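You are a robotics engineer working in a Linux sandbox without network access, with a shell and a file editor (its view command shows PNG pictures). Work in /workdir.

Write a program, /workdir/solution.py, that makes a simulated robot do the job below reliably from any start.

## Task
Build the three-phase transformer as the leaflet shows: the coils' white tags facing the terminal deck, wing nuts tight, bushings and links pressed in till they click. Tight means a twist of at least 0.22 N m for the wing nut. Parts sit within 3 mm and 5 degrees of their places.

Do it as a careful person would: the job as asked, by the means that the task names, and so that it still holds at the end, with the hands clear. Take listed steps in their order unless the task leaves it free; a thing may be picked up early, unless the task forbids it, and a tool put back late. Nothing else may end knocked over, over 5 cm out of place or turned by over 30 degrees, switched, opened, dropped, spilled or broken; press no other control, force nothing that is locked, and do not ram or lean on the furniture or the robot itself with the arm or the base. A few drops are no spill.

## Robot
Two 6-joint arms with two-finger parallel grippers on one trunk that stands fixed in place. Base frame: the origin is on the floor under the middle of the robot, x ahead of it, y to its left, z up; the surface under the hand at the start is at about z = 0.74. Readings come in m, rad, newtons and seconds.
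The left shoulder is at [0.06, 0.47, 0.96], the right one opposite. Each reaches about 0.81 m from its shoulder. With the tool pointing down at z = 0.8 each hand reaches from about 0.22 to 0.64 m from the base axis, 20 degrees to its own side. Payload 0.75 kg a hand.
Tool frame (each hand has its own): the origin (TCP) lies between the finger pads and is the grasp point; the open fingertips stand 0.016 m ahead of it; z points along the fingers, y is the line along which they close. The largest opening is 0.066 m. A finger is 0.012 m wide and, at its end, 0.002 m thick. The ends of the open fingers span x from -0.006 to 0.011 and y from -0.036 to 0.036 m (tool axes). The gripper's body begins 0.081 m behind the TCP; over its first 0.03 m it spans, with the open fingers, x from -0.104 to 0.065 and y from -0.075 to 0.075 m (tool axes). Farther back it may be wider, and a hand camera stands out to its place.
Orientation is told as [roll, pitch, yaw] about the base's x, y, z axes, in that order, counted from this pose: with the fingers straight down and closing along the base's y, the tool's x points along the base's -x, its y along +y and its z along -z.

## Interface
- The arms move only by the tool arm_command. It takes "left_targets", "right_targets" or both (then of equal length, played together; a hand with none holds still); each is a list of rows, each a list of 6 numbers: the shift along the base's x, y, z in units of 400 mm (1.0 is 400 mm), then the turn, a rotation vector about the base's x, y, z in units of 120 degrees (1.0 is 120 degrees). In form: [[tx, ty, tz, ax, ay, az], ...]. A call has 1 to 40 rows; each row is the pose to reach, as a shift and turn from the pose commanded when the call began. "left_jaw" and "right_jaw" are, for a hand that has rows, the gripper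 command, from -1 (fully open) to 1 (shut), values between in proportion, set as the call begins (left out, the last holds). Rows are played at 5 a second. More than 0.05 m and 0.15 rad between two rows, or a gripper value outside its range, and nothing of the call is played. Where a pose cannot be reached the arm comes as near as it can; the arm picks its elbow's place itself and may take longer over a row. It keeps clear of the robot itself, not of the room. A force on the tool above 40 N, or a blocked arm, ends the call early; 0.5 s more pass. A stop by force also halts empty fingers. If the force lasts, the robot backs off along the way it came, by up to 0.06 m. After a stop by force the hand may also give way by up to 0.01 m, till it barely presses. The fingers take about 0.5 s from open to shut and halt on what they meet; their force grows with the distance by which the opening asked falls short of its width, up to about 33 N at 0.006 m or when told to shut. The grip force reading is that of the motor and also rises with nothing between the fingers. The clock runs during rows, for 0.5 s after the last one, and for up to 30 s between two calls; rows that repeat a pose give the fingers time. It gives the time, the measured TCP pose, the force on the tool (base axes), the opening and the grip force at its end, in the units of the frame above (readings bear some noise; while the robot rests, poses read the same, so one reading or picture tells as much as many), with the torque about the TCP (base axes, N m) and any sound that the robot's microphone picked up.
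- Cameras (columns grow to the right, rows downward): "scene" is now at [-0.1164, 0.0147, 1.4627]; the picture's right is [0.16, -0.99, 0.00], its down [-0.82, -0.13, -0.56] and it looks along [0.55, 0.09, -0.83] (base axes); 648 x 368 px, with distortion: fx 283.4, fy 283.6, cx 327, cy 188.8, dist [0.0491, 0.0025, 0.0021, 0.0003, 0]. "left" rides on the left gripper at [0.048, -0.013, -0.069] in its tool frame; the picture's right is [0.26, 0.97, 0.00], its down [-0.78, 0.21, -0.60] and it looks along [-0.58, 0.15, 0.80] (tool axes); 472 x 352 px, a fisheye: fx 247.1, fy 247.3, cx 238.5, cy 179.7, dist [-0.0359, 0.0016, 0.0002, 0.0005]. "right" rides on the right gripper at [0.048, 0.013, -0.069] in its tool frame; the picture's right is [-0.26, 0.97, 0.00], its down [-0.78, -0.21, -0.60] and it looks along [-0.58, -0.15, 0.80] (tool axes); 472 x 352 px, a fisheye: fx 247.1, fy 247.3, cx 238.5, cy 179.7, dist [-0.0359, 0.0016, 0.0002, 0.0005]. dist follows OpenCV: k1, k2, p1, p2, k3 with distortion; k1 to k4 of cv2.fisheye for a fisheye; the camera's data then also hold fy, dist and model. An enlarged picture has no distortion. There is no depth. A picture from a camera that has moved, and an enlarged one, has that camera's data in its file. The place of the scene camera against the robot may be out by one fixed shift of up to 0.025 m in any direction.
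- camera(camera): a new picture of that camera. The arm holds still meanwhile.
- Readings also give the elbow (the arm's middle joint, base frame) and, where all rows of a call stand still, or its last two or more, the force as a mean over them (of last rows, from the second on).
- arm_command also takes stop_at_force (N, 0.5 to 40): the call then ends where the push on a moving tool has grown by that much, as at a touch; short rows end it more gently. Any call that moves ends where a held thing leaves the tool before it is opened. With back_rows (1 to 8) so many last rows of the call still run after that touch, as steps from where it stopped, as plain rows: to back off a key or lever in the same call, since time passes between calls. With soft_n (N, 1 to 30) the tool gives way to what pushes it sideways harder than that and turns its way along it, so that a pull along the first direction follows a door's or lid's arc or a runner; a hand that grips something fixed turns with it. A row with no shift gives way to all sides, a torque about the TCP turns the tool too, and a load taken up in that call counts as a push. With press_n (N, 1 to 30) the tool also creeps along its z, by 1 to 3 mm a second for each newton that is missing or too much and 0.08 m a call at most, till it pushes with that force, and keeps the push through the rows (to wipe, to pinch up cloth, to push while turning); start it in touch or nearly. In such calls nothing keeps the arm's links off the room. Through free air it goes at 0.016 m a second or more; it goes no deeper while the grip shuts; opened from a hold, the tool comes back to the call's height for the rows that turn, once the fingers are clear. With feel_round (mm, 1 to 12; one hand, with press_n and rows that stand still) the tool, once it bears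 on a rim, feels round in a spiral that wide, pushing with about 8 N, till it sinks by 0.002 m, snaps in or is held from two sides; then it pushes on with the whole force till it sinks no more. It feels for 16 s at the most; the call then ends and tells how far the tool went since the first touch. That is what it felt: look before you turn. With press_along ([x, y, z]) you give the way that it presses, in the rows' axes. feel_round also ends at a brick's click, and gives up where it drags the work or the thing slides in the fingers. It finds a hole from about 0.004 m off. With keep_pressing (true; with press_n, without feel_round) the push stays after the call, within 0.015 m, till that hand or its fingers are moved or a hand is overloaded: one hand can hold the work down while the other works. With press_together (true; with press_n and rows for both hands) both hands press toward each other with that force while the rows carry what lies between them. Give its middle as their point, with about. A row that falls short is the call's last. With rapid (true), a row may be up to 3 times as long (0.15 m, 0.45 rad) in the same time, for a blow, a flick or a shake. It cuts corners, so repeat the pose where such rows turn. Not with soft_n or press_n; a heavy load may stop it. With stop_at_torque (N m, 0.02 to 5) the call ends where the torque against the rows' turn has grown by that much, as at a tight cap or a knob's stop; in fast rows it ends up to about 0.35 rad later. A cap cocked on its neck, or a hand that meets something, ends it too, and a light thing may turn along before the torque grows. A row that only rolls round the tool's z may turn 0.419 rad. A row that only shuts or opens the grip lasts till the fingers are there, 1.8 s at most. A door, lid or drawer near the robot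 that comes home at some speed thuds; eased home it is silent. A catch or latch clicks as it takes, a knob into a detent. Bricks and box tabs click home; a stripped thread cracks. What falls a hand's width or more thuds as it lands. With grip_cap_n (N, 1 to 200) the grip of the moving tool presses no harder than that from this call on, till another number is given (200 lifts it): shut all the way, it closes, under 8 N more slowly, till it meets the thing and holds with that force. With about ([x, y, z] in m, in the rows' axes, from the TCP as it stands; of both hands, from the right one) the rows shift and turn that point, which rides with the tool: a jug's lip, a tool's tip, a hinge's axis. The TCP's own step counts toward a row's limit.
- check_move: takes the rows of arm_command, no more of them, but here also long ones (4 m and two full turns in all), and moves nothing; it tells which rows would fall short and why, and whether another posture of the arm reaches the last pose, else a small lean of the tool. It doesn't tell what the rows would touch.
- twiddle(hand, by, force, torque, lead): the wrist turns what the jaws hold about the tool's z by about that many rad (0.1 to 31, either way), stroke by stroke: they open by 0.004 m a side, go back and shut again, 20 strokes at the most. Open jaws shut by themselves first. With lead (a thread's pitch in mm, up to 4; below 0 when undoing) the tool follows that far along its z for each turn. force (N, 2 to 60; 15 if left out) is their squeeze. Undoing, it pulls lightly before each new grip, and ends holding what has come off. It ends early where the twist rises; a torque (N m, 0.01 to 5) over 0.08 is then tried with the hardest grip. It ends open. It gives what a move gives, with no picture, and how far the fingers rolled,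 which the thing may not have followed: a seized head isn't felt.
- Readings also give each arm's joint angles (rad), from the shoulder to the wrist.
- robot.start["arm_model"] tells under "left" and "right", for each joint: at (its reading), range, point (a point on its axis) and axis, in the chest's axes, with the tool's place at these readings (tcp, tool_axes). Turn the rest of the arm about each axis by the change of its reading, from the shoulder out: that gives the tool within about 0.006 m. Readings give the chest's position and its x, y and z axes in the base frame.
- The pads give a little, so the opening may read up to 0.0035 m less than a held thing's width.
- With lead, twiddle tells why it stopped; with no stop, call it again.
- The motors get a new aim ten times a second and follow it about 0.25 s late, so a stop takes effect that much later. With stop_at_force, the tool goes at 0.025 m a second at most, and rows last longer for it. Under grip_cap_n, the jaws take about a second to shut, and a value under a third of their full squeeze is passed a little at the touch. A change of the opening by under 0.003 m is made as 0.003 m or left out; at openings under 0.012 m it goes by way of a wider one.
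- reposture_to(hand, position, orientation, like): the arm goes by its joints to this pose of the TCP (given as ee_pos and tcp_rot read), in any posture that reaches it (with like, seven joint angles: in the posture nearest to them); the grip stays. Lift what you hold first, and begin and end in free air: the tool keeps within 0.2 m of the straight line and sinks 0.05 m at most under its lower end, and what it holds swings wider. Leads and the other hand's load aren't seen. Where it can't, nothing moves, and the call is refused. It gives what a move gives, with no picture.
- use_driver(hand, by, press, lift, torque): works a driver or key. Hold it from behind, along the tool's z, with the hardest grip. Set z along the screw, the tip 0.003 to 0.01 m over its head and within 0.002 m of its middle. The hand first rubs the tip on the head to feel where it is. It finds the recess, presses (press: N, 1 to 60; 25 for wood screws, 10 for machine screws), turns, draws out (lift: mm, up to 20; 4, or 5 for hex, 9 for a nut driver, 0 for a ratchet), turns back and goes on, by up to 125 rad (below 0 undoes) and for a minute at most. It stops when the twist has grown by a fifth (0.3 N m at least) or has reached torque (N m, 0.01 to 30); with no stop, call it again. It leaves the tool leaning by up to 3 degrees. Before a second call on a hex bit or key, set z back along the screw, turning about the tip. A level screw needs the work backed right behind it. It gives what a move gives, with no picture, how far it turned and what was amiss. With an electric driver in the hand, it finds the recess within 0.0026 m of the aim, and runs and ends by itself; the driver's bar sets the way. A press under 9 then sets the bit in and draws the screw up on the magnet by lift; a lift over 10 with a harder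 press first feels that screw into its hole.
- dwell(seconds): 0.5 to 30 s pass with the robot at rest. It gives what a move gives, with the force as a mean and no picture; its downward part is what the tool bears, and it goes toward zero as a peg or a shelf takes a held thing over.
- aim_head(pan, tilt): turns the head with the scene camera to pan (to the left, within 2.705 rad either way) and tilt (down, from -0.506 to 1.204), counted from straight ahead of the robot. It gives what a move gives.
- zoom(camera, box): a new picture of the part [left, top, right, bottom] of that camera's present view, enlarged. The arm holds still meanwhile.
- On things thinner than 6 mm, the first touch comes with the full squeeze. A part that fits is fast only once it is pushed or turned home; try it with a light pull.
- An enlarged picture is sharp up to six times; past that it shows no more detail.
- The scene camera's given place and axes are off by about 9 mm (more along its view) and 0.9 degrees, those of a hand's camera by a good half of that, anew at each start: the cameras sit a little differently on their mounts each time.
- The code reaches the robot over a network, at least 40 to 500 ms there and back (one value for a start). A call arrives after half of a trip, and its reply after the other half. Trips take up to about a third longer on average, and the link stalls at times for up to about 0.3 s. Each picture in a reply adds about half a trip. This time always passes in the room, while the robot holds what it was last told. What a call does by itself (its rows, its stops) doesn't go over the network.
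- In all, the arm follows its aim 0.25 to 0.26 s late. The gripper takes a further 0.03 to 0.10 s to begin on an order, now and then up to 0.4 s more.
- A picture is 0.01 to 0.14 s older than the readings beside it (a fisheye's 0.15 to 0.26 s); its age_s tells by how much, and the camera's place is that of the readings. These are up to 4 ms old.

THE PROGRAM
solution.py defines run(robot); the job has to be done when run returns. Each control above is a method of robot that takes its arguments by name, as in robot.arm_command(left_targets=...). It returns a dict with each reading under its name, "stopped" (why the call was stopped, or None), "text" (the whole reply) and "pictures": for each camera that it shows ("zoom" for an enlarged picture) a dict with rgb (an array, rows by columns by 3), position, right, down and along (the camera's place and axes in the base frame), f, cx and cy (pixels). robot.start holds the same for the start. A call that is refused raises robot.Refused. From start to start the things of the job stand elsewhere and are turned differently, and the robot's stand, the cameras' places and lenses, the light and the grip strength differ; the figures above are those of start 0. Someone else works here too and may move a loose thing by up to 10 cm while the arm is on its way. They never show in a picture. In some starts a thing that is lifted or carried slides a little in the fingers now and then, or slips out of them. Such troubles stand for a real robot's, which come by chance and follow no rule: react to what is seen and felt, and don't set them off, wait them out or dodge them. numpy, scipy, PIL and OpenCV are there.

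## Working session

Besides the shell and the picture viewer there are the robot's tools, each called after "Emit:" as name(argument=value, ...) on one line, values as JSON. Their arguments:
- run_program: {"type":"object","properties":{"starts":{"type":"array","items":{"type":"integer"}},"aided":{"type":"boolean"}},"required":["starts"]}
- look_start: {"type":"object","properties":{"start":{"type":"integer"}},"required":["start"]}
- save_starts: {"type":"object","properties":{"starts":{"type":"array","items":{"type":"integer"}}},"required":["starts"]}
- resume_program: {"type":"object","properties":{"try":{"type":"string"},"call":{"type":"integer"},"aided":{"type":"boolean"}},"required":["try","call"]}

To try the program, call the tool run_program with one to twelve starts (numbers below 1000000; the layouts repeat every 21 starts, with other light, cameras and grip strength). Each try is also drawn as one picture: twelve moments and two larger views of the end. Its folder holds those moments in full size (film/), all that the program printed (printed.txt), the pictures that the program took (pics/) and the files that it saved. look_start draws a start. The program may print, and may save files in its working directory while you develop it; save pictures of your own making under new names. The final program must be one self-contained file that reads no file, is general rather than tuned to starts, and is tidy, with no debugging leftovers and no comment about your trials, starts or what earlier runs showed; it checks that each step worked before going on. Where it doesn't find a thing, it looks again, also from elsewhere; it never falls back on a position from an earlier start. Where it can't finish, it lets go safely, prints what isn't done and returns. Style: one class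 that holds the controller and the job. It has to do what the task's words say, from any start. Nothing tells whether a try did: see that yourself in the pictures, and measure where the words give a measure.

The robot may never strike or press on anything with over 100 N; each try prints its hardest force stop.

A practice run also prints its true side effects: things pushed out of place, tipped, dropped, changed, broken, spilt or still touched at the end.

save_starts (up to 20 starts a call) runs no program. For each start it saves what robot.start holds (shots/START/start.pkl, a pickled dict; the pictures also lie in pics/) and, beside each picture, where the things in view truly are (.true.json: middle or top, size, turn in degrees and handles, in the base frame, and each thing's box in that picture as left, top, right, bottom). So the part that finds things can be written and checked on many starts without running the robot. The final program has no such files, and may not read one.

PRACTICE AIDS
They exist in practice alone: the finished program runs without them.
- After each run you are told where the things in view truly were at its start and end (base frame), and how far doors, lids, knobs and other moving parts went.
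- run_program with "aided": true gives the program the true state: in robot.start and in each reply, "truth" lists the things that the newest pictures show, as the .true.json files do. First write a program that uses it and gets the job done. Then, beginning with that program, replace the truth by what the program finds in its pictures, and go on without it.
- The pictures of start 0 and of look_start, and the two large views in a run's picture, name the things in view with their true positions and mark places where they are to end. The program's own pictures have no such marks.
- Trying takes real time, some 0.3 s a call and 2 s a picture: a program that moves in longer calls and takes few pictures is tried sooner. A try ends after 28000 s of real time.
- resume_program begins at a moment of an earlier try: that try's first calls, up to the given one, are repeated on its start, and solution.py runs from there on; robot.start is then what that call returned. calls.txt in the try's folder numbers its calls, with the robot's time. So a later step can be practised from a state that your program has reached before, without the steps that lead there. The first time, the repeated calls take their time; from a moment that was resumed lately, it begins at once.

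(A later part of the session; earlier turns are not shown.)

```bash
cd /workdir && cat src/consts.py src/finding.py src/survey.py
```

```text
ROW_UNITS = np.array([0.4] * 3 + [np.radians(120)] * 3)
WEIGHTS = {"yoke": 6.3, "inner": 2.0, "green": 2.7, "yellow": 2.7, "red": 2.7}
SHOULDER_STRENGTH, LIFTABLE = 12.2, 0.75
TIGHT = 0.45
STAND_OFF, LIFT, HOVER = 0.045, 0.035, 0.012
PARKED = {hand: solve_arm(hand, pose((0.22, -side * 0.55, 1.12), DOWN)) for hand, side in SIDE.items()}
RELAY_COST = 2.5
SNUG, HOOK = -0.0035, 0.005
ASIDES = (0.0, 0.012, -0.012, 0.024, -0.024)
SLIDE_GRID = np.arange(-32, 33) * 0.01
CUBE = np.array(list(product((-1, 1), repeat=3)))
COILS = ("green", "yellow", "red")
WALLS = {"ring": 0.0208, "inner": 0.0165, **dict.fromkeys(COILS, 0.0248)}
TURNED = COILS + ("ring", "inner", "bushing")
HALF_TURN = [pose(), pose(rotation=spin(2, np.pi))]
UPENDED = pose(0.056 * Z, spin(0, np.pi))
ROUND = [pose(rotation=spin(2, angle)) for angle in np.arange(24) * np.pi / 12]


def kind_of(count, paint, ups, copies):
    """How many the kit holds, the paint to seek, the ways it can lie (its own direction that is up), its symmetry."""
    return SimpleNamespace(count=count, paint=PAINTS.index(paint), ups=ups, copies=np.array(copies))


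KIT = {**{paint: kind_of(1, paint, [Z, Y, -Z], [pose()]) for paint in COILS},
       "inner": kind_of(3, "copper", [Z, Y], ROUND), "ring": kind_of(3, "tan", [Z], ROUND),
       "rest": kind_of(1, "tan", [Z], HALF_TURN), "link": kind_of(2, "blue", [Y, X, -Z], HALF_TURN),
       "bushing": kind_of(3, "white", [Y, Z], ROUND), "nut": kind_of(2, "brass", [Y, Z], HALF_TURN),
       "yoke": kind_of(1, "grey", [Z, Y], HALF_TURN)}
LOOSE_KINDS = [kind for kind in KIT if kind != "rest"]


def burden(arm, kind, tools):
    """What it costs to lift this kind of part with the tool at these poses; from 1 on the shoulder may be too weak."""
    moments = strain(solve_arm(arm.hand, tools), WEIGHTS.get(kind, 0.0))
    return np.maximum(moments - arm.strength + 1.2, 0) * (kind in WEIGHTS)


def require(condition, trouble):
    if not condition:
        raise RuntimeError(trouble)
# ---------------------------------------------------------------- finding things on the table

CELL = 0.002
MAP_X, MAP_Y = np.arange(0.16, 0.9, CELL), np.arange(-0.76, 0.76, CELL)


def resting(kind, up, place, yaw):
    """The pose of a part that lies on the table with its direction up on top and its middle over the place."""
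    body = SHAPES[kind]
    tipped = spin(0, np.arccos(up[2])) if abs(up[2]) > 0.99 else turn(unit(np.cross(up, Z)) * np.arccos(up[2]))
    rotation = spin(2, yaw) @ tipped
    return pose((*(place[:2] - (rotation @ body.middle)[:2]), TABLE - (body.corners @ up).min()), rotation)


def heading_of(where):
    return np.arctan2(where[1, 0], where[0, 0])


def grounded(kind, where):
    """This pose of a part, raised or lowered till it touches the table."""
    return pose((TABLE - apply(where, SHAPES[kind].corners)[:, 2].min()) * Z) @ where


def settled(kind, where):
    """The pose in which a part rests on the table, if the fitted one is near to that."""
    up = where[:3, np.argmax(np.abs(where[2, :3]))]
    lean = np.cross(up * np.sign(up[2]), Z)
    if kind in WEIGHTS and np.linalg.norm(lean) < 0.08:
        where = nudged(where, np.r_[0, 0, 0, lean], apply(where, SHAPES[kind].middle))
    where = rocked(kind, where, [0.0])[0]
    return grounded(kind, where) if (where - grounded(kind, where))[2, 3] < 0.004 else where


def rocked(kind, where, angles):
    """The poses of a wing nut that lies on its side, rocked by these angles from level; any other pose stays as it is."""
    if kind != "nut" or abs(where[2, 1]) < 0.8:
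        return [where]
    return [where @ pose(rotation=spin(2, angle - np.arctan(where[2, 0] / where[2, 1]))) for angle in angles]


def cells_of(points):
    """The cells of the table's map under these points."""
    cells = ((points[..., :2] - (MAP_X[0], MAP_Y[0])) / CELL).round()
    return np.clip(cells, 0, (len(MAP_X) - 1, len(MAP_Y) - 1)).astype(np.int32)


def middle_of(part):
    return apply(part.where, SHAPES[part.kind].middle)


def covered(view, others):
    """A mask of what these things cover in the view."""
    mask = np.zeros(view.rgb.shape[:2], np.float32)
    for body, where, _ in others:
        for solid in body.solids:
            pixels, depth = project(view, apply(where, solid))
            if depth.min() > 0.01:
                cv2.fillConvexPoly(mask, cv2.convexHull(pixels.round().astype(np.int32)), 1.0)
    return cv2.dilate(mask, np.ones((5, 5)))


def table_map(views, height, others):
    """The views' colours, seen from above at that height over the table, and which view shows each cell (or -1)."""
    cells = np.stack(np.meshgrid(MAP_X, MAP_Y, [TABLE + height], indexing="ij"), -1)[:, :, 0]
    colours, source, best = np.zeros(cells.shape, np.float32), np.full(cells.shape[:2], -1), np.zeros(cells.shape[:2])
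    for i, view in enumerate(views):
        pixels, depth = project(view, cells)
        inside = np.minimum(pixels, view.size - 1 - pixels).min(-1) * depth / view.f * (depth > 0.03)
        better = (inside > best) & (sample(covered(view, others), pixels) == 0)
        colours[better], source[better] = sample(smoothed(view, 0.7), pixels)[better], i
        best[better] = inside[better]
    return colours, source


def bare_table(colours, source):
    return likeness(tint(colours), PAINTS.index("table")) * (source >= 0)


def table_top(views):
    """A mask of the map's cells that belong to the table."""
    bare = cv2.blur(bare_table(*table_map(views, 0.0, ())), (5, 5)) > 0.4
    shares = bare[:, np.abs(MAP_Y) < 0.45].mean(1), bare[(MAP_X > 0.25) & (MAP_X < 0.45)].mean(0)
    wide = [np.convolve(share > least, np.ones(9), "same") > 4 for share, least in zip(shares, (0.15, 0.6))]
    return np.outer(*[(np.cumsum(cells) > 0) & (np.cumsum(cells[::-1])[::-1] > 0) for cells in wide]).astype(np.uint8)


def blots(views, kind, top, others):
    """Places on the table's top where the views show much of the kind's paint, each with the view that shows it."""
    body, paint = SHAPES[kind], KIT[kind].paint
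    colours, source = table_map(views, np.ptp(body.corners @ KIT[kind].ups[0]) * 0.6, others)
    alike, bare, light = likeness(tint(colours), paint) * (source >= 0) * top, bare_table(colours, source), colours.max(-1)
    shade = light / (cv2.blur(bare * light, (61, 61)) / (cv2.blur(bare, (61, 61)) + 1e-4) + 1e-4)
    alike *= {"white": np.clip((shade - 0.8) * 3, 0, 1), "grey": np.clip((1.1 - shade) * 5, 0, 1)}.get(PAINTS[paint], 1)
    spread = np.sort(np.ptp(body.corners, axis=0))[1] / CELL
    near, wide = (cv2.GaussianBlur(alike, (0, 0), share * spread) for share in (0.35, 1.2))
    strength = near - 0.7 * wide
    rows, columns = np.nonzero((strength >= cv2.dilate(strength, np.ones((15, 15)))) & (strength > 0.04))
    source = cv2.dilate(source.astype(np.int16), np.ones((21, 21))) * (source < 0) + source * (source >= 0)
    return [(np.array([MAP_X[rows[i]], MAP_Y[columns[i]]]), views[source[rows[i], columns[i]]])
            for i in np.argsort(-strength[rows, columns])]


def tag_turn(view, body, where, others):
    """The turn about a coil's axis that brings its tag onto the view's white, how clearly, and the rim's share in sight."""
    turns = pose(rotation=spin(2, np.arange(180) * np.pi / 90))
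    profile = np.array([(r, 0, 56.3) for r in (24, 25.5, 27)] + [(29.4, 0, z) for z in (53, 50, 47, 40, 18, 14, 8, 4)]) * MM
    points, normals = (np.einsum("aij,pj->api", (where @ turns)[:, :3, :3], rows).reshape(-1, 3)
                       for rows in (profile, np.array([Z] * 3 + [X] * 8)))
    points += where[:3, 3]
    pixels, facing = project(view, points)[0], (unit(view.where[:3, 3] - points) * normals).sum(1)
    seen = ((pixels > 1) & (pixels < view.size - 2)).all(1) & (facing > np.where(normals @ where[:3, 2] > 0.5, 0.25, 0.45))
    for blocker, place, grow in [(body, where, -0.0012)] + list(others):
        seen &= ~hidden(view.where[:3, 3], points, blocker, place, grow)
    colours = sample(smoothed(view, 0.7), pixels.reshape(180, -1, 2))
    white = likeness(tint(colours), PAINTS.index("white")) * np.clip((colours.min(-1) - 0.15) * 6, 0, 1)
    seen = seen.reshape(180, -1) * 1.0

    def around(values, half):
        return sum(np.roll(values, shift, 0) for shift in range(-half, half + 1))

    on, count = around(white * seen, 7), around(seen, 7)
    beside, rest = around(white * seen, 16) - on, around(seen, 16) - count
    stripe = (on - count * beside / np.maximum(rest, 1)) * (rest > 3)
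    gain = stripe @ np.where(profile[:, 2] > 0.01, 1, -1) / np.sqrt(15 * count.sum(1) + 200)
    return turns[np.argmax(gain)], gain.max(), seen[:, :3].mean()


def fit_part(views, kind, start, expected, prior, others, reaches):
    """Fit a part to the views; a turned part is not let spin, except that a coil follows its tag, also upside down."""
    body, axis, tag = SHAPES[kind], np.r_[0, 0, 0, expected[:3, 2]], 0.0
    fit = refine(views, body, start, expected, prior + np.outer(axis, axis) * 1e5 * (kind in TURNED), others, reaches)
    if kind in COILS:
        spun, tag, rim = tag_turn(views[0], body, fit.where, others)
        other_spun, other_tag, _ = tag_turn(views[0], body, fit.where @ UPENDED, others)
        upended = other_tag > tag + 0.3 or rim > 0.95 and tag < 0.05
        spun, tag = (UPENDED @ other_spun, other_tag) if upended else (spun, tag)
        if upended or tag > 0.3:
            other = refine(views, body, fit.where @ spun, expected @ spun, prior + np.outer(axis, axis) * 1e3, others,
                           reaches[-4:])
            fit = other if other.score > fit.score - 0.04 else fit
    fit.kind, fit.tag = kind, tag
    return fit


def match(view, kind, place, ups, others, radius):
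    """The best fit to the view of a part of this kind that lies within radius of the place."""
    body, eye, tries = SHAPES[kind], view.where[:3, 3], []
    for up in ups:
        copies = 1 if abs(up[2]) < 0.99 else 24 if kind in TURNED else 2
        for yaw in np.arange(0, 2 * np.pi / copies - 0.01, np.pi / 12 if body.reach < 0.055 else np.pi / 24):
            where = resting(kind, up, place, yaw)
            slid, strength = slide(view, body, where, radius, others)
            ray, middle = apply(slid, body.middle) - eye, apply(where, body.middle)
            tries.append((strength, pose(eye + ray * (middle - eye)[2] / ray[2] - middle) @ where))
    fits = []
    for _, where in sorted(tries, key=lambda entry: -entry[0])[:4]:
        fit = fit_part([view], kind, where, where, belief((15, 15, 3), (2, 2, 20)), others, (7, 5, 4, 3, 3))
        whole = len(outline(view, body, fit.where).index)
        fit.merit = fit.support / (0.7 * fit.count + 0.3 * whole + 5)
        fit.merit -= 45 * max(overlap(kind, fit.where, others), 0) if kind == "nut" else 0
        fits.append(fit)
    return max(fits, key=lambda fit: fit.merit)


def overlap(kind, where, things):
    """How deep a part at this pose would lie within these things."""
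    points = apply(where, SHAPES[kind].corners * 0.9 + SHAPES[kind].middle * 0.1)
    return -clearance(points, np.zeros(len(points)), things, 0.001)


def seek(views, kind, count, top, others, ups):
    """Up to count parts of this kind that the views show on the table's top, beside the other things."""
    fits, found, radius = [], [], max(0.012, 0.5 * SHAPES[kind].reach)
    for rank, (place, view) in enumerate(blots(views, kind, top, others)[:count + 12]):
        if rank > count + 2 and sum(fit.merit > 0.65 for fit in found) == count:
            break
        fits.append(match(view, kind, place, ups, others, radius))
        for closer in (radius, 0.012) if radius > 0.02 else ():
            if fits[-1].merit > 0.25:
                fits.append(match(view, kind, middle_of(fits[-1]), ups, others, closer))
        found = []
        for fit in sorted(fits, key=lambda fit: -fit.merit):
            taken = list(others) + [(SHAPES[kind], part.where) for part in found]
            apart = all(np.linalg.norm(middle_of(fit) - middle_of(part)) > 0.015 for part in found)
            if (fit.merit > 0.42 and len(found) < count and apart and top[tuple(cells_of(middle_of(fit)))]
                    and overlap(kind, fit.where, taken) < 0.004):
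                found.append(fit)
    return found
    # ------------------------------------------------------------ surveying the table

    def find_base(self):
        """Look for the base from the head, in several directions if need be."""
        for pan in (0.0, 0.25, -0.25):
            self.call("aim_head", pan=pan, tilt=0.9)
            self.lenses = dict(self.lenses, scene=self.call("camera", camera="scene")["pictures"]["scene"])
            view = self.scene_view(np.array(list(product((0.36, 0.8), pan + np.array([-0.38, 0.38]), (TABLE, 0.85)))))
            eye, fits = view.where[:3, 3], []
            tries = [slide(view, BASE, pose((x, pan + y, TABLE)), 0.035)
                     for x, y in product(np.arange(0.44, 0.75, 0.06), np.arange(-0.27, 0.28, 0.06))]
            for where, _ in sorted(tries, key=lambda entry: -entry[1])[:5]:
                where = pose(eye + (where[:3, 3] - eye) * (TABLE - eye[2]) / (where[2, 3] - eye[2]))
                fits.append(refine([view], BASE, where, where, belief((30, 30, 1), (0.5, 0.5, 15)), (), (6, 5, 4, 3, 3)))
            best = max(fits, key=lambda fit: fit.support)
            if best.score > 0.55 and best.support > 150:
                self.base = pose((*best.where[:2, 3], TABLE), spin(2, turn_of(best.where)[2]))
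                return True
        return False

    def calibrate(self):
        """Learn where the base stands and how far the arms' and the cameras' readings are out."""
        if not (all(self.park(arm) for arm in self.arms) and self.find_base()):
            return False
        self.fixtures = [PLATFORM, (LEAFLET, self.base), (CLUTTER, pose())]
        for arm in self.arms:
            if not any(self.calibrate_lens(arm, opening) > least for opening, least in ((0.04, 0.8), (0.026, 0.8), (0.04, 0.6))):
                return False
        for arm in self.arms:
            if not (any(self.calibrate_arm(arm) for _ in range(3)) and self.park(arm)):
                return False
        self.fixtures = [PLATFORM, (LEAFLET, self.base)]
        view, where = self.scene_view(apply(self.base, BASE.corners * 1.4)), self.base
        for radius in (0.05, 0.012):
            where = slide(view, BASE, where, radius)[0]
        found = refine([view], BASE, where, where, belief(20, 0.9), (), (10, 8, 6, 4, 3, 3))
        self.scene_fix = self.base @ inverse(found.where)
        return found.score > 0.5

    def loose(self, kind=None):
        held = [arm.held for arm in self.arms]
        return [p for p in self.parts if p.seat is None and kind in (None, p.kind) and not any(p is h for h in held)]

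    def perched(self, place):
        return [part for part in self.loose() if part.perch is place]

    def missing(self, kind):
        return KIT[kind].count - sum(part.kind == kind for part in self.parts)

    def forget(self, part):
        self.parts = [p for p in self.parts if p is not part]

    def gather(self, views):
        """Add the parts that these views show and that are not known yet."""
        for usual, kind in product((True, False), KIT):
            if self.missing(kind):
                others = self.blockers() + [(*fixture, 0.0) for fixture in self.fixtures if fixture[0] is not CLUTTER]
                false = [part for part in self.phantoms if part.kind == kind]
                for fit in seek(views, kind, self.missing(kind) + len(false), self.top, others,
                                KIT[kind].ups[:1] if usual else KIT[kind].ups):
                    disproved = sum(np.linalg.norm(middle_of(fit) - middle_of(part)) < 0.012
                                    and abs(fit.where[:3, 2] @ part.where[:3, 2]) > 0.9 for part in false)
                    if self.missing(kind) and disproved < 2 and fit.merit > 0.6 * usual:
                        self.parts.append(SimpleNamespace(kind=kind, where=fit.where, perch=None, seat=None))

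    def survey(self):
        """Look over the whole table from the head and bring the list of loose parts up to date."""
        for arm in self.arms:
            self.park(arm)
        views = [self.scene_view(np.array(list(product(xs, (y - 0.22, y + 0.22), (TABLE, TABLE + 0.06)))))
                 for xs in ((0.18, 0.52), (0.46, 0.82)) for y in (-0.51, -0.17, 0.17, 0.51)]
        if self.top is None:
            self.top = table_top(views)
        for part in self.perched(None):
            body, others, middle = SHAPES[part.kind], self.blockers(part), middle_of(part)
            view = max(views, key=lambda v: (v.size / 2 - np.abs(project(v, middle)[0] - v.size / 2)).min())
            found = refine([view], body, part.where, part.where, belief(3, 3), others, (6, 4, 3, 3))
            if found.score < 0.45 and found.count > 0.4 * len(outline(view, body, part.where).index):
                self.forget(part)
        self.gather(views)

    def look_down(self, arm, point, halves):
        """Add the parts that the hand's camera shows in a box round the point, seen steeply and past what is in the way."""
        probes = point + np.array(list(product((-0.4, 0, 0.4), np.linspace(-0.6, 0.6, 7), [0]))) * halves

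        def merit(q):
            tool = chain(arm.hand, q)[0]
            eye, covers = (tool @ arm.lens)[:3, 3], [(BASE, self.base), (fingers_shape(round(arm.opening / MM)), tool)]
            covers += [(SHAPES[arm.held.kind], tool @ arm.grip)] if arm.held else []
            return unit(eye - point)[2] - np.any([hidden(eye, probes, *cover, 0.002) for cover in covers], 0).mean()

        postures = self.outlooks(arm, point, (-0.6, 0.7), 0.6 if arm.held else 0.35)
        if len(postures) and self.travel(arm, max(postures, key=merit), 0.025):
            self.gather([self.hand_view(arm, point + CUBE * halves)])

    def search(self, kinds):
        """Look from the hands, behind the base first, till no part of these kinds is missing."""
        points = [apply(self.base, (0.075, y, 0)) for y in (-0.07, 0.07)]
        points += [np.array([x, y, TABLE]) for y in (-0.17, -0.44, 0.17, 0.44) for x in (0.62, 0.36)]
        known, self.fixtures = self.fixtures, self.fixtures + [(CLUTTER, pose())]
        for point in points:
            if not any(map(self.missing, kinds)):
                break
            arm, other = sorted(self.arms, key=lambda arm: SIDE[arm.hand] * point[1])
            self.park(other)
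            self.set_jaws(arm, WIDEST)
            self.look_down(arm, point, (0.14, 0.15, 0))
        self.fixtures = known
```

```bash
cd /workdir && cat src/control.py
```

```text
class TransformerBuilder:
    """Drives the two arms and builds the transformer."""

    def __init__(self, robot):
        self.robot = robot
        self.troubles = (RuntimeError, robot.Refused)
        self.lenses = robot.start["pictures"]
        self.gains = {}
        self.scene_fix = pose()
        self.base = None
        self.fixtures = [PLATFORM]
        self.parts = []
        self.seats = seats_in_order()
        self.top = None
        self.sightings = []
        self.sounds = []
        self.phantoms = []
        self.reserved = []
        self.doubts = {kind: np.zeros(len(grips_of(kind).costs)) for kind in LOOSE_KINDS}
        self.random = np.random.default_rng(0)
        self.arms = [SimpleNamespace(hand=hand, offsets=np.zeros(6), strength=SHOULDER_STRENGTH, held=None, grip=None,
                                     hold=0.0, mount=None, lens=None) for hand in SIDE]
        self.take_readings(robot.start)
        for arm in self.arms:
            arm.command = arm.motors - droop(arm.hand, arm.motors)[0]
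            arm.lean = np.zeros(6)

    # ------------------------------------------------------------ readings

    def call(self, name, **arguments):
        reply = getattr(self.robot, name)(**arguments)
        if "left_ee_pos" in reply:
            self.take_readings(reply)
        if reply.get("heard"):
            self.sounds.append(reply["heard"])
        return reply

    def take_readings(self, reply):
        for arm in self.arms:
            hand = arm.hand
            arm.motors = np.delete(reply[hand + "_joint angles"], 2)
            rotation = Rotation.from_euler("xyz", reply[hand + "_tcp_rot"]).as_matrix() @ DOWN
            self.fit_motors(arm, pose(reply[hand + "_ee_pos"], rotation), 0.0006)
            arm.opening = reply[hand + "_width"]
            arm.force, arm.torque = np.array(reply[hand + "_ft_force"]), np.array(reply[hand + "_torque"])

    @staticmethod
    def fit_motors(arm, reported, spread):
        """Refine the joint angles, known to within spread, by a reported tool pose."""
        now, rates = chain(arm.hand, arm.motors)[0], jacobian(arm.hand, arm.motors)
        weighted = rates.T @ belief(0.12, 0.03)
        arm.motors = arm.motors + np.linalg.solve(weighted @ rates + np.eye(6) / spread ** 2,
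                                                  weighted @ offset(reported, now, now[:3, 3]))

    @staticmethod
    def joints(arm):
        return arm.motors + arm.offsets

    def tool(self, arm):
        return chain(arm.hand, self.joints(arm))[0]

    @staticmethod
    def load(arm):
        return WEIGHTS.get(arm.held.kind, 0.0) if arm.held else 0.0

    def overtaxed(self, arm, q, spare=0.0):
        """Whether in this posture the shoulder can hold and lower the load, but not raise it."""
        return self.load(arm) > 0 and strain(q, self.load(arm)) > arm.strength - spare

    # ------------------------------------------------------------ moving

    def follow(self, arm, path, press=0.0, touching=False, rest=1, **options):
        """Drive the joints through these angles, allowing for droop and friction and bearing down with press newtons.

        Returns the reason for an early stop, or None.
        """
        hand, load, commands, stopped = arm.hand, self.load(arm), [], None
        first = before = self.joints(arm)
        for q in path:
            bent, play = droop(hand, q, load - press)
            if not press:
                arm.lean = np.where(np.abs(q - before) > 3e-4, np.sign(q - before), arm.lean)
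            last = commands[-1] if commands else arm.command
            commands += joint_steps(hand, last, q - arm.offsets - bent + arm.lean * play, 0.048, 0.14)
            before = q
        commands += commands[-1:] * rest
        while commands and not stopped:
            origin, batch, commands = chain(hand, arm.command)[0], commands[:40], commands[40:]
            rows = [offset(chain(hand, c)[0], origin, origin[:3, 3]) / ROW_UNITS for c in batch]
            stopped = self.call("arm_command", **{hand + "_targets": np.array(rows).tolist()}, **options)["stopped"]
            arm.command = batch[-1]
        now = self.joints(arm)
        bent, play = droop(hand, now, load)
        if stopped:
            arm.command, arm.lean = arm.motors - bent, np.zeros(6)
        elif not touching:
            driven = (np.abs(now - first) > 0.003) & (arm.lean != 0)
            arm.command = np.where(driven, arm.motors - bent + arm.lean * play, arm.command)
        if load and ("blocked" in stopped if stopped else now[1] - path[-1][1] > 0.03):
            arm.strength = np.clip(strain(now, load) - 0.3, SHOULDER_STRENGTH - 1.2, arm.strength)
        if arm.held and (arm.opening < 0.5 * arm.hold or "left the tool" in (stopped or "")):
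            self.forget(arm.held)
            arm.held = None
            raise RuntimeError("the part slipped out of the fingers")
        return stopped

    def line(self, arm, goal, stride=0.012):
        """Joint angles along the straight way to a pose; None where it leaves the arm's reach.

        Where the shoulder is too weak to rise, the elbow keeps the height and the tool strays outward.
        """
        hand, start, path = arm.hand, self.tool(arm), [self.joints(arm)]
        span = offset(goal, start, start[:3, 3])
        count = int(max(np.linalg.norm(span[:3]) / stride, np.linalg.norm(span[3:]) / 0.1)) + 1
        for i in range(count):
            tool = between(start, goal, (i + 1) / count)
            q = solve_arm(hand, tool)
            held = shoulder_held(hand, q, path[-1][1])
            path.append(held if q[1] < path[-1][1] and self.overtaxed(arm, held) else q)
            if np.isinf(awkwardness(hand, np.array([tool, chain(hand, path[-1])[0]]), 0.12)).any():
                return None
        return path[1:]

    def glide(self, arm, goal, stride=0.012, **options):
        """Move straight to a pose; True if nothing stopped the arm."""
        path = self.line(arm, goal, stride)
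        return path is not None and not self.follow(arm, path, **options)

    def settle(self, arm, goal, tolerance):
        """Move to a pose and correct what is left, a few times at most; True if it ends within twice the tolerance."""
        for _ in range(3):
            self.glide(arm, goal, 0.005)
            miss = np.linalg.norm((goal - self.tool(arm))[:3, 3])
            if miss < tolerance:
                break
        return miss < 2 * tolerance

    def set_jaws(self, arm, opening):
        jaw = float(np.clip(1 - opening / 0.033, -1, 1))
        self.call("arm_command", **{arm.hand + "_targets": [[0.0] * 6] * 2, arm.hand + "_jaw": jaw})

    # ------------------------------------------------------------ finding a way

    def things(self, without=None):
        """Every shape that stands in the room, with its pose."""
        held = [arm.held for arm in self.arms]
        parts = [p for p in self.parts if p is not without and not any(p is h for h in held)]
        return self.fixtures + [(BASE, self.base)] + [(SHAPES[p.kind], p.where) for p in parts]

    @staticmethod
    def room(arm, q, opening, things, limit, load=None):
        """How clear the gripper, the forearm and a load's points stay of these things, and of the table."""
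        points, margins = gripper_skin(arm.hand, int(np.ceil(opening / MM / 2)) * 2)
        if load is not None:
            points, margins = np.vstack([points, load]), np.r_[margins, np.full(len(load), 0.002)]
        tool, joints, _ = chain(arm.hand, q)
        points = apply(tool, points)
        above = (points[:, 2] - TABLE - margins).min()
        if above < -0.01:
            return above, above
        forearm = clearance(np.linspace(joints[2], joints[3], 12), np.full(12, 0.035), things, limit)
        return clearance(points, margins, things, forearm), above

    def way_test(self, arm, ends, room):
        """A test of whether the way between two postures keeps that room from things, or less of it near the ends."""
        hand, things = arm.hand, self.things()
        load = apply(arm.grip, skin_of(arm.held.kind)) if arm.held else None

        def room_at(q):
            return min(self.room(arm, q, arm.opening, things, room, load))

        gaps = [(chain(hand, q)[0][:3, 3], room_at(q)) for q in ends]

        def free(first, last):
            steps = joint_steps(hand, first, last, 0.014, 0.08)
            if last[1] < first[1] - 0.003 and any(self.overtaxed(arm, q) for q in [first] + steps):
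                return False
            for q in steps:
                place = chain(hand, q)[0][:3, 3]
                wanted = min(gap - 0.001 + 0.1 * np.linalg.norm(place - end) for end, gap in gaps)
                if room_at(q) < min(wanted, 0.9 * room):
                    return False
            return True

        return free

    def route(self, arm, goal, room):
        """Joint angles along a free way to a posture; None if none is found."""
        start = self.joints(arm)
        free = self.way_test(arm, (start, goal), room)

        def raised(q, lift, fold, jitter=0.0):
            step = [0, -lift - 0.5 * fold, fold, 0, 0, 0] + jitter * self.random.normal(size=6)
            if self.overtaxed(arm, start):
                step[1:3] = 0, -lift
            return permitted(q + step)

        ways = [(0, 0, 0), (0.1, 0, 0), (0.2, 0, 0), (0.33, 0, 0), (0.15, 0.3, 0), (0.3, 0.3, 0), (0.45, 0.1, 0), (0.3, 0.6, 0)]
        ways += [(self.random.uniform(0.05, 0.6), self.random.uniform(-0.2, 0.7), 0.08) for _ in range(35)]
        exits, entries = [], []
        for way in ways:
            out, into = (raised(q, *way) if way[0] else q for q in (start, goal))
            new_exits = [out] if free(start, out) else []
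            new_entries = [into] if free(into, goal) else []
            pairs = list(product(new_exits, entries)) + list(product(exits + new_exits, new_entries))
            exits, entries = exits + new_exits, entries + new_entries
            for out, into in pairs[-6:]:
                if free(out, into):
                    legs = [(start, out), (out, into), (into, goal)]
                    return [q for a, b in legs if a is not b for q in joint_steps(arm.hand, a, b) + [b]]
        return None

    def travel(self, arm, goal, room=0.012):
        """Go to a posture through free air, if need be with less room to spare; True on arrival."""
        path = self.route(arm, goal, room) or self.route(arm, goal, room / 3)
        return path is not None and not self.follow(arm, path, rest=0)

    def parked(self, arm):
        return np.abs(PARKED[arm.hand] - self.joints(arm)).max() < 0.15

    def park(self, arm):
        goal = PARKED[arm.hand]
        if self.parked(arm):
            return True
        if self.base is None:
            return not self.follow(arm, joint_steps(arm.hand, self.joints(arm), goal))
        return self.travel(arm, goal)

    def make_room(self, arm):
        require(all(other is arm or self.park(other) for other in self.arms), "the other arm is in the way")

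    # ------------------------------------------------------------ looking

    def scene_view(self, points):
        """An enlarged picture of these points from the head."""
        lens = self.lenses["scene"]
        box = frame_box(lens, self.scene_fix @ camera_pose(lens), points)
        picture = self.call("zoom", camera="scene", box=box.tolist())["pictures"]["zoom"]
        if "scene" not in self.gains:
            self.gains["scene"] = table_gains(picture["rgb"])
        return make_view(picture, self.scene_fix @ camera_pose(picture), self.gains["scene"])

    def hand_view(self, arm, points):
        """An enlarged picture of these points from the hand."""
        box = frame_box(self.lenses[arm.hand], self.tool(arm) @ arm.lens, points)
        picture = self.call("zoom", camera=arm.hand, box=box.tolist())["pictures"]["zoom"]
        self.fit_motors(arm, camera_pose(picture) @ inverse(arm.mount), 0.02)
        return make_view(picture, self.tool(arm) @ arm.lens, self.gains[arm.hand])

    def blockers(self, without=None):
        """What may hide an outline: the parts, the fingers and what they hold."""
        found = [(body, where, 0.001) for body, where in self.things(without)[len(self.fixtures):]]
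        for arm in self.arms:
            found.append((fingers_shape(round(arm.opening / MM)), self.tool(arm), 0.001))
            if arm.held and arm.held is not without:
                found.append((SHAPES[arm.held.kind], self.tool(arm) @ arm.grip, 0.002))
        return [entry for entry in found if entry[0] is not without]

    # ------------------------------------------------------------ calibration

    def calibrate_lens(self, arm, opening):
        """Find where the hand's camera truly sits, by the fingers in its picture."""
        self.follow(arm, [self.joints(arm)], rest=0)
        self.set_jaws(arm, opening)
        picture = self.call("zoom", camera=arm.hand, box=[118, 70, 358, 290])["pictures"]["zoom"]
        before = chain(arm.hand, arm.motors)[0]
        self.call("dwell", seconds=0.5)
        arm.mount = inverse(between(before, chain(arm.hand, arm.motors)[0], 0.5)) @ camera_pose(picture)
        self.gains[arm.hand] = table_gains(self.lenses[arm.hand]["rgb"])
        view, fingers = make_view(picture, arm.mount, self.gains[arm.hand]), shape(*finger_pieces(arm.opening))
        starts = [slide(view, fingers, pose(depth * arm.mount[:3, 2]), 0.014)[0] for depth in np.arange(-4, 5) * 0.004]
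        found = max((refine([view], fingers, start, pose(), belief(5, 0.5), (), (14, 10, 6, 4, 3, 3)) for start in starts),
                    key=lambda fit: fit.score)
        arm.lens = inverse(found.where) @ arm.mount
        return found.score

    def sight_base(self, arm, radius):
        """Look at the base from the hand and keep the sighting for the calibration."""
        view = self.hand_view(arm, apply(self.base, BASE.corners * 1.15))
        others, where = self.blockers(BASE), self.base
        for reach in (radius, radius / 4):
            where = slide(view, BASE, where, reach, others)[0]
        found = refine([view], BASE, where, where, belief(20, 4), others, (12, 10, 8, 6, 4, 3, 3))
        if found.score > 0.55 and found.support > 120:
            self.sightings.append((arm, arm.motors, inverse(found.where) @ self.tool(arm)))
            self.fit_offsets()
        return found

    def fit_offsets(self):
        """Fit the joints' zero errors and the base's place to all sightings."""
        guess = self.base

        def placed(x):
            return pose((*(guess[:2, 3] + x[:2]), TABLE), spin(2, x[2] + turn_of(guess)[2]))

        def misses(x):
            offsets, rows = dict(zip(SIDE, x[3:].reshape(2, 6))), []
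            for arm, motors, tool_in_base in self.sightings:
                tool = chain(arm.hand, motors + offsets[arm.hand])[0]
                rows.append(offset(placed(x) @ tool_in_base, tool, tool[:3, 3]) / ([0.0006] * 3 + [0.003] * 3))
            return np.r_[np.ravel(rows), x / np.r_[0.03, 0.03, 0.1, np.tile([0.01, 0.02, 0.02, 0.06, 0.06, 0.1], 2)]]

        start = np.r_[np.zeros(3), self.arms[0].offsets, self.arms[1].offsets]
        best = least_squares(misses, start, loss="soft_l1", f_scale=2.0, x_scale=0.01).x
        self.base = placed(best)
        for arm, offsets in zip(self.arms, best[3:].reshape(2, 6)):
            arm.offsets = offsets

    def outlooks(self, arm, point, tilts, field=0.35):
        """Postures, with the tool's tilt in this range, from which the hand's camera looks at the point."""
        side, things, found = SIDE[arm.hand], self.things(), []
        for _ in range(1500):
            heading, tilt, roll, distance = self.random.uniform((-0.5, tilts[0], -0.5, 0.18), (1.7, tilts[1], 0.5, 0.3))
            rotation = spin(2, side * heading) @ spin(1, -tilt) @ spin(0, roll) @ DOWN
            sight = rotation @ arm.lens[:3, :3] @ unit(np.r_[self.random.uniform((-field, -0.4), (field, 0.0)), 1])
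            tool = pose(point - distance * sight - rotation @ arm.lens[:3, 3], rotation)
            q = solve_arm(arm.hand, tool)
            if awkwardness(arm.hand, tool) < 1.0 and min(self.room(arm, q, WIDEST, things, 0.04)) > 0.035:
                found.append(q)
        return np.array(found)

    def calibrate_arm(self, arm):
        """Look at the base with the wrist in postures as unlike as may be."""
        self.set_jaws(arm, WIDEST)
        found = self.outlooks(arm, apply(self.base, (-0.04, 0, 0.05)), (-0.1, 1.1))
        chosen = [found[np.argmin(np.linalg.norm(found - found.mean(0), axis=1))]]
        while len(chosen) < 8:
            chosen.append(found[np.argmax(np.linalg.norm(found[:, None] - np.array(chosen), axis=2).min(1))])
        for q in chosen[:1] + sorted(chosen[1:], key=lambda q: q[3]):
            if self.travel(arm, q, 0.035):
                self.sight_base(arm, 0.012 if self.sighted(arm) > 1 else 0.035)
        return self.sighted(arm) >= 4

    def sighted(self, arm):
        return sum(entry[0] is arm for entry in self.sightings)
```

```bash
cd /workdir && cat src/handling.py src/job.py
```

```text
    # ------------------------------------------------------------ picking up

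    def sight_part(self, arm, part, radius):
        """Fit a loose part to a picture from the hand."""
        body, others, where = SHAPES[part.kind], self.blockers(part), part.where
        view = self.hand_view(arm, (apply(where, body.corners)[:, None] + (radius + 0.004) * CUBE).reshape(-1, 3))
        shifts = list(pose(spin(2, np.arange(6) * np.pi / 3) @ X * 0.4 * radius)) + [pose()]
        level = [(refine([view], body, start, lie, belief((8, 8, 0.3), (0.1, 0.1, 15)), others, (24, 16, 12, 8, 6)), lie)
                 for lie in rocked(part.kind, where, (-0.2, 0.0, 0.2))
                 for start in [slide(view, body, lie, radius, others)[0]] + [shift @ lie for shift in shifts]]
        reaches = (6, 4, 3, 3) if part.kind == "yoke" else (12, 8, 6, 4, 3)
        return max((fit_part([view], part.kind, fit.where, lie, belief((8, 8, 2), (2, 2, 15)), others, reaches)
                    for fit, lie in sorted(level, key=lambda entry: -entry[0].score)[:3]), key=lambda fit: fit.score)

    def sight_load(self, arm):
        """Find how the held part sits in the fingers; False if the pictures don't show it there."""
        kind, body = arm.held.kind, SHAPES[arm.held.kind]
        frame = apply(self.tool(arm) @ arm.grip, body.middle + (body.corners - body.middle) * 1.3)
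        views = [self.hand_view(arm, frame)] + ([self.scene_view(frame)] if kind == "yoke" else [])
        tool, others = self.tool(arm), self.blockers(arm.held)
        expected, reaches = tool @ arm.grip, (20, 14, 10, 7, 5, 4, 3)

        def fits_from(starts, pitch):
            prior = belief((4, 1, 4), (2, pitch, 2), tool[:3, :3])
            return [fit_part(views, kind, start, expected, prior, others, reaches) for start in starts]

        def merit(fit):
            return fit.score - 0.6 * abs(turn_of(inverse(expected) @ fit.where) @ arm.grip[1, :3]) * (fit.score < 0.8)

        starts = [expected] + [slide(view, body, expected, 0.008, others)[0] for view in views]
        fits = fits_from(starts, 10) + fits_from(starts, 0.1)
        if max(map(merit, fits)) < 0.55:
            swung = [nudged(expected, np.r_[0, 0, 0, angle * tool[:3, 1]], apply(tool, 0.008 * Z))
                     for angle in (-0.5, -0.25, 0.25, 0.5)]
            fits += fits_from([slide(views[0], body, where, 0.008, others)[0] for where in swung], 10)
        best = max(fits, key=lambda fit: fit.score)
        found = best if best.where[:3, 2] @ expected[:3, 2] < 0 else max(fits, key=merit)
        unmoved = np.abs(apply(found.where - expected, body.corners)).max() < 0.002
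        if found.where[:3, 2] @ expected[:3, 2] < 0 or found.score < (0.3 if unmoved else 0.4):
            return False
        arm.grip = inverse(tool) @ found.where
        return True

    def open_from(self, arm, tool, width, part):
        """Open the fingers wider than the width, by as much as the things round this tool pose leave room for."""
        spare = self.room(arm, solve_arm(arm.hand, tool), min(width + 0.008, WIDEST), self.things(part), 0.008)[0]
        self.set_jaws(arm, min(width + 0.008 + max(spare, 0), WIDEST))

    def hoist(self, arm, height):
        """Raise the tool by that much."""
        top = self.tool(arm)[2, 3] + height
        for _ in range(3):
            if self.tool(arm)[2, 3] < top - 0.006:
                self.glide(arm, pose((top - self.tool(arm)[2, 3]) * Z) @ self.tool(arm), 0.008)
        require(self.tool(arm)[2, 3] > top - 0.012, "the hand did not rise")

    def approach(self, move):
        """Bring the fingers to the part by sight; returns the tool's goal, or None if the plan does not fit how it lies."""
        arm, part, planned = move.arm, move.part, move.part.where
        middle = middle_of(part)
        require(self.travel(arm, solve_arm(arm.hand, move.take @ pose(-STAND_OFF * Z))), "no way to the part")
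        for radius, back in ((0.015, 0.02), (0.004, 0.0)):
            found = self.sight_part(arm, part, radius)
            if found.score < (0.4 if back else 0.15):
                self.phantoms.append(part)
                self.look_round(arm, part)
                return None
            part.where = found.where if found.score > 0.4 else part.where
            change = offset(part.where, planned, middle)
            if move.grip is None and part.kind in TURNED and abs(planned[2, 2]) > 0.9:
                change[5] = 0.0
            if (np.abs(change) > (0.007, 0.007, 0.007, 0.3, 0.3, 0.15)).any():
                return None
            goal = nudged(move.take, change * [1, 1, 1, 0, 0, 1], middle)
            require(self.glide(arm, goal @ pose(-back * Z), 0.008), "the hand was stopped on its way in")
        return goal

    def look_round(self, arm, part):
        """Seek a part that does not lie as was thought in a wider picture from the hand."""
        self.forget(part)
        self.gather([self.hand_view(arm, middle_of(part) + CUBE * (0.09, 0.09, 0.03))])
        require(not self.missing(part.kind), "the part is not where it was thought to be")

    def find_again(self, arm, part, expected, radius):
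        """Note where a part lies that the hand has just left."""
        part.where = expected
        found = self.sight_part(arm, part, radius)
        part.where = found.where
        if found.score < 0.4:
            self.look_round(arm, part)

    def slide_along(self, move):
        """Slide a part over the table, leading by as much as the soft arm lags."""
        arm, part, weight = move.arm, move.part, WEIGHTS.get(move.part.kind, 0.0)
        force = (10 + 0.8 * weight) * (move.way == "press")
        if move.way == "tow":
            self.open_from(arm, move.take, move.width, part)
        else:
            self.set_jaws(arm, move.width)
        goal = self.approach(move)
        if goal is None:
            return
        if move.way != "tow":
            goal = pose(-0.002 * Z) @ goal
        self.glide(arm, goal, touching=True)
        if move.way == "tow":
            self.set_jaws(arm, 0.0)
        aim, lead, drag = np.zeros(3), np.zeros(3), 0.2 * (force + weight) * unit(move.stroke)
        for step in [*np.linspace(0, move.stroke, int(np.linalg.norm(move.stroke) / 0.009) + 2), move.stroke]:
            path, aim = solve_arm(arm.hand, pose(np.linspace(aim, step + lead, 4)[1:]) @ goal), step + lead
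            pull = drag @ jacobian(arm.hand, path[0])[:3] / STIFFNESS * step.any()
            stopped = self.follow(arm, list(path + pull), press=force, touching=True, rest=0)
            lag = step + (goal - self.tool(arm))[:3, 3]
            lead += 0.7 * lag * [1, 1, 0]
            if stopped or not -0.011 < lag[2] < 0.007 or np.linalg.norm(lead) > 0.06:
                break
        for share in (1.0, 0.0):
            self.follow(arm, [self.joints(arm)], press=share * force + 0.01, touching=True)
        moved = pose((self.tool(arm) - goal)[:3, 3] * [1, 1, 0])
        if move.way == "tow":
            self.set_jaws(arm, move.width + 0.01)
        self.hoist(arm, 0.025 + max(-self.height(arm, goal), 0))
        self.back_off(arm)
        self.find_again(arm, part, moved @ part.where, 0.025)

    def pick(self, move):
        """Take and lift a part as planned; False if it lies otherwise than the plan thought."""
        arm, part, planned = move.arm, move.part, move.part.where
        middle = SHAPES[part.kind].middle
        self.open_from(arm, move.take, move.width + 2 * abs(move.aside), part)
        goal = self.approach(move)
        if goal is None:
            return False
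        if np.linalg.norm((goal - self.tool(arm))[:3, 3]) > 0.003:
            self.glide(arm, goal, touching=True)
        grip, wanted = inverse(self.tool(arm)) @ part.where, inverse(move.take @ pose(-move.aside * Y)) @ planned
        grip[1, 3] += (apply(wanted, middle) - apply(grip, middle))[1]
        self.set_jaws(arm, 0.0)
        slack = 0.005 if move.grip is None else 0.0
        require(max(move.width - 0.0045 - slack, 0.002) < arm.opening < move.width + 0.003 + slack, "the grip is not sound")
        if part.kind == "yoke" and (arm.opening < 0.022) == (abs(part.where[2, 2]) > 0.7):
            part.where = resting("yoke", Y if arm.opening < 0.022 else Z, middle_of(part), heading_of(part.where))
            raise RuntimeError("by its width it lies on another face than was thought")
        arm.held, arm.grip, arm.hold = part, grip, arm.opening
        if not self.threaded(part):
            self.hoist(arm, self.lift_for(part))
        part.perch = None
        require(self.sight_load(arm) or move.release is None, "the part does not sit right in the fingers")
        return True

    # ------------------------------------------------------------ setting down

    @staticmethod
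    def tool_for(arm, where, tool, copies):
        """The tool pose near the given one that brings the held part to this pose, or to one that looks the same."""
        twist = (inverse(where) @ tool @ arm.grip)[:2, :2]
        yaw, step = np.arctan2(twist[1, 0] - twist[0, 1], np.trace(twist)), 2 * np.pi / len(copies)
        yaw = yaw if len(copies) > 2 else np.round(yaw / step) * step
        return where @ pose(rotation=spin(2, yaw)) @ inverse(arm.grip)

    def let_go(self, arm):
        """Open the fingers and draw back along them."""
        part, tool = arm.held, self.tool(arm)
        part.where, arm.held = tool @ arm.grip, None
        self.open_from(arm, tool, arm.opening + 0.002, part)
        self.back_off(arm)

    def back_off(self, arm):
        return any(self.glide(arm, self.tool(arm) @ pose(-share * STAND_OFF * Z), 0.008) for share in (1, 0.6))

    def set_down(self, move):
        """Put the held part on the table where the plan wants it."""
        arm, part = move.arm, move.part
        goal = self.tool_for(arm, move.end, move.put, KIT[part.kind].copies)
        if np.isinf(self.crowding(arm, self.things(part), pose(0.003 * Z) @ goal, move.width)):
            goal = move.put
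        hover, now = solve_arm(arm.hand, pose(LIFT * Z) @ goal), self.joints(arm)
        if hover[1] < now[1] and self.overtaxed(arm, now, 0.3):
            hover = shoulder_held(arm.hand, hover, now[1])
        require(self.travel(arm, hover), "no way to the free place")
        self.sight_load(arm)
        lowest = apply(goal @ arm.grip, SHAPES[part.kind].corners)[:, 2].min() - TABLE
        goal = pose(-min(lowest, self.room(arm, solve_arm(arm.hand, goal), arm.opening, [], 0.001)[1] + 0.001) * Z) @ goal
        self.glide(arm, pose(0.006 * Z) @ goal)
        self.glide(arm, pose(-0.001 * Z) @ goal, 0.003, touching=True)
        strayed = (self.tool(arm) - goal)[:3, 3] * [1, 1, 0]
        self.let_go(arm)
        end = move.end
        if part.kind == "yoke" and 0.4 < abs(end[2, 2]) < 0.9:
            end = resting("yoke", Z, apply(end, SHAPES["yoke"].middle), heading_of(end))
        self.find_again(arm, part, pose(strayed) @ end, 0.015)

    def put_away(self, arm):
        """Get rid of what the hand holds by putting it on a free place, upright or the way it hangs."""
        part = arm.held
        part.where = self.tool(arm) @ arm.grip
        move = SimpleNamespace(part=part, arm=arm, take=self.tool(arm), width=arm.opening, aside=0.0)
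        ups = [spin(2, yaw) @ up for up in KIT[part.kind].ups for yaw in np.arange(24) * np.pi / 12
               if yaw == 0 or part.kind in TURNED or np.isclose(yaw, np.pi)]
        ups.sort(key=lambda up: -up @ part.where[2, :3])
        lies = [resting(part.kind, up, Z, 0.0) for up in ups[:3]]
        require(any(self.choose_spot(move, lie) for lie in lies + [part.where]), "no room to put the part down")
        self.set_down(move)

    def lower(self, arm):
        """Bring what the hand holds straight down on whatever lies under it, and let it go there."""
        tool, things, load = self.tool(arm), self.things(), apply(arm.grip, skin_of(arm.held.kind))
        path = []
        for depth in np.arange(0, 0.4, 0.004):
            path.append(solve_arm(arm.hand, pose(-depth * Z) @ tool))
            if min(self.room(arm, path[-1], arm.opening, things, 0.001, load)) < -0.002:
                break
        self.follow(arm, path, touching=True)
        self.let_go(arm)
    # ------------------------------------------------------------ the job

    def inspect(self, place, part=None):
        """Look at a seat from the head and note the part that is on it; True if that part is well in its place."""
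        kind, body, home = place.kind, SHAPES[place.kind], self.base @ place.where
        for arm in self.arms:
            self.park(arm)
        view = self.scene_view(apply(home, body.middle) + (body.reach + 0.02) * CUBE + place.rise / 2 * Z)
        others, prior = self.blockers(part), belief((0.8, 0.8, 4), (3, 3, 15))
        starts = [pose(height * Z, spin(2, yaw)) for height in np.arange(0, place.rise + 0.003, 0.005)
                  for yaw in (np.arange(6) * np.pi / 6 if kind == "nut" else [0])]
        fits = [fit_part([view], kind, home @ start, home @ start, prior, others, (8, 6, 4, 3, 3)) for start in starts]
        found = max(fits, key=lambda fit: fit.score - 0.05 * ((fit.where - home)[2, 3] > 0.003))
        self.forget(part)
        if found.score < 0.45:
            return False
        error = offset(found.where, home, apply(home, body.middle))
        well = (np.linalg.norm(error[:3] * [1, 1, 0.6]) < 0.0025 and (kind == "nut" or found.where[2, 2] > np.cos(0.07))
                and (len(place.copies) > 2 or abs(error[5]) < np.radians(3.8)) and (kind not in COILS or found.tag > 0.3))
        self.parts.append(SimpleNamespace(kind=kind, where=found.where, perch=place,
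                                          seat=place if well and place.fast else None))
        return well and place.fast

    def carry_out(self, move, place=None):
        """Make a planned move, with the other arm out of the way; True if it ends on the seat."""
        self.make_room(move.arm)
        if move.stroke is not None:
            (self.rake_out if move.way == "rake" else self.slide_along)(move)
            return False
        if not self.pick(move):
            return False
        if move.release is None:
            self.set_down(move)
            return False
        try:
            {"nut": self.start_nut, "bushing": self.press_in, "link": self.press_in}.get(place.kind, self.slip_on)(move, place)
        finally:
            part = move.part
            if move.arm.held and np.linalg.norm((self.tool(move.arm) @ move.arm.grip - move.end)[:2, 3]) < 0.02:
                part.where, part.perch = self.tool(move.arm) @ move.arm.grip, place
                self.hoist(move.arm, self.lift_for(part))
                part.perch = None
        part.perch = place
        if place.kind == "nut":
            self.run_down(part, place)
        return True

    def free_hands(self):
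        """Put down what the hands hold and draw them back."""
        for arm in self.arms:
            for attempt in (self.put_away, self.put_away, self.lower):
                with suppress(*self.troubles):
                    if arm.held:
                        attempt(arm)
            if not self.parked(arm) and self.base is not None:
                self.open_from(arm, self.tool(arm), arm.opening, None)
                self.back_off(arm)

    def recover(self, place):
        """After a step has failed: empty the hands, and look again where everything is."""
        self.free_hands()
        if place and (self.perched(place) or self.missing(place.kind)):
            self.inspect(place, *self.perched(place))
        self.survey()
        self.search(LOOSE_KINDS)

    def fill(self, place):
        """Bring a part to this seat and make it fast there, trying again in other ways if need be."""
        for _ in range(30):
            if any(part.seat is place for part in self.parts):
                return
            move = None
            try:
                if not self.loose(place.kind):
                    self.survey()
                    self.search([place.kind])
                if place.kind == "nut" and any(map(self.threaded, self.perched(place))):
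                    self.run_down(*self.perched(place), place)
                else:
                    move = self.next_move(place)
                    require(move, "no part is within reach")
                    if not self.carry_out(move, place):
                        continue
                require(self.inspect(place, *self.perched(place)), "the part does not sit right")
            except self.troubles as trouble:
                print(f"{place.kind}: {trouble}")
                if move and move.grip is not None:
                    self.doubts[move.part.kind][move.grip] += 1.0
                self.recover(place)
        require(any(part.seat is place for part in self.parts), f"a {place.kind} could not be fitted")

    def review(self, kinds):
        """Look again at the fitted parts of these kinds, and put right any that was disturbed."""
        for part in [part for part in self.parts if part.seat and part.kind in kinds]:
            if not self.inspect(part.seat, part):
                self.fill(part.seat)

    def clear_base(self):
        """Move the parts to roomier places that would be hard to take once the build has grown."""
        for _ in range(20):
            self.level_parts()
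            hemmed = [part for part in self.loose() if part.kind != "rest" and self.hemmed_in(part)]
            hemmed += 3 * [part for part in hemmed if self.behind_base(part)]
            move = next(filter(None, map(self.plan_shift, hemmed)), None)
            if move is None:
                return
            try:
                self.carry_out(move)
            except self.troubles as trouble:
                print(f"{move.part.kind}: {trouble}")
                self.recover(None)

    def build(self):
        try:
            require(self.calibrate(), "the base was not found")
            self.survey()
            self.search(LOOSE_KINDS)
            self.clear_base()
            for place in self.seats:
                if place.kind == "yoke":
                    self.review(COILS)
                self.fill(place)
            self.review(COILS + ("bushing", "link"))
        except self.troubles as trouble:
            print(f"Stopped: {trouble}")
            self.free_hands()
        for arm in self.arms:
            self.park(arm)
        left = [place.kind for place in self.open_seats()]
        print(f"Not done: {', '.join(left)}" if left else "The transformer is built.")
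```

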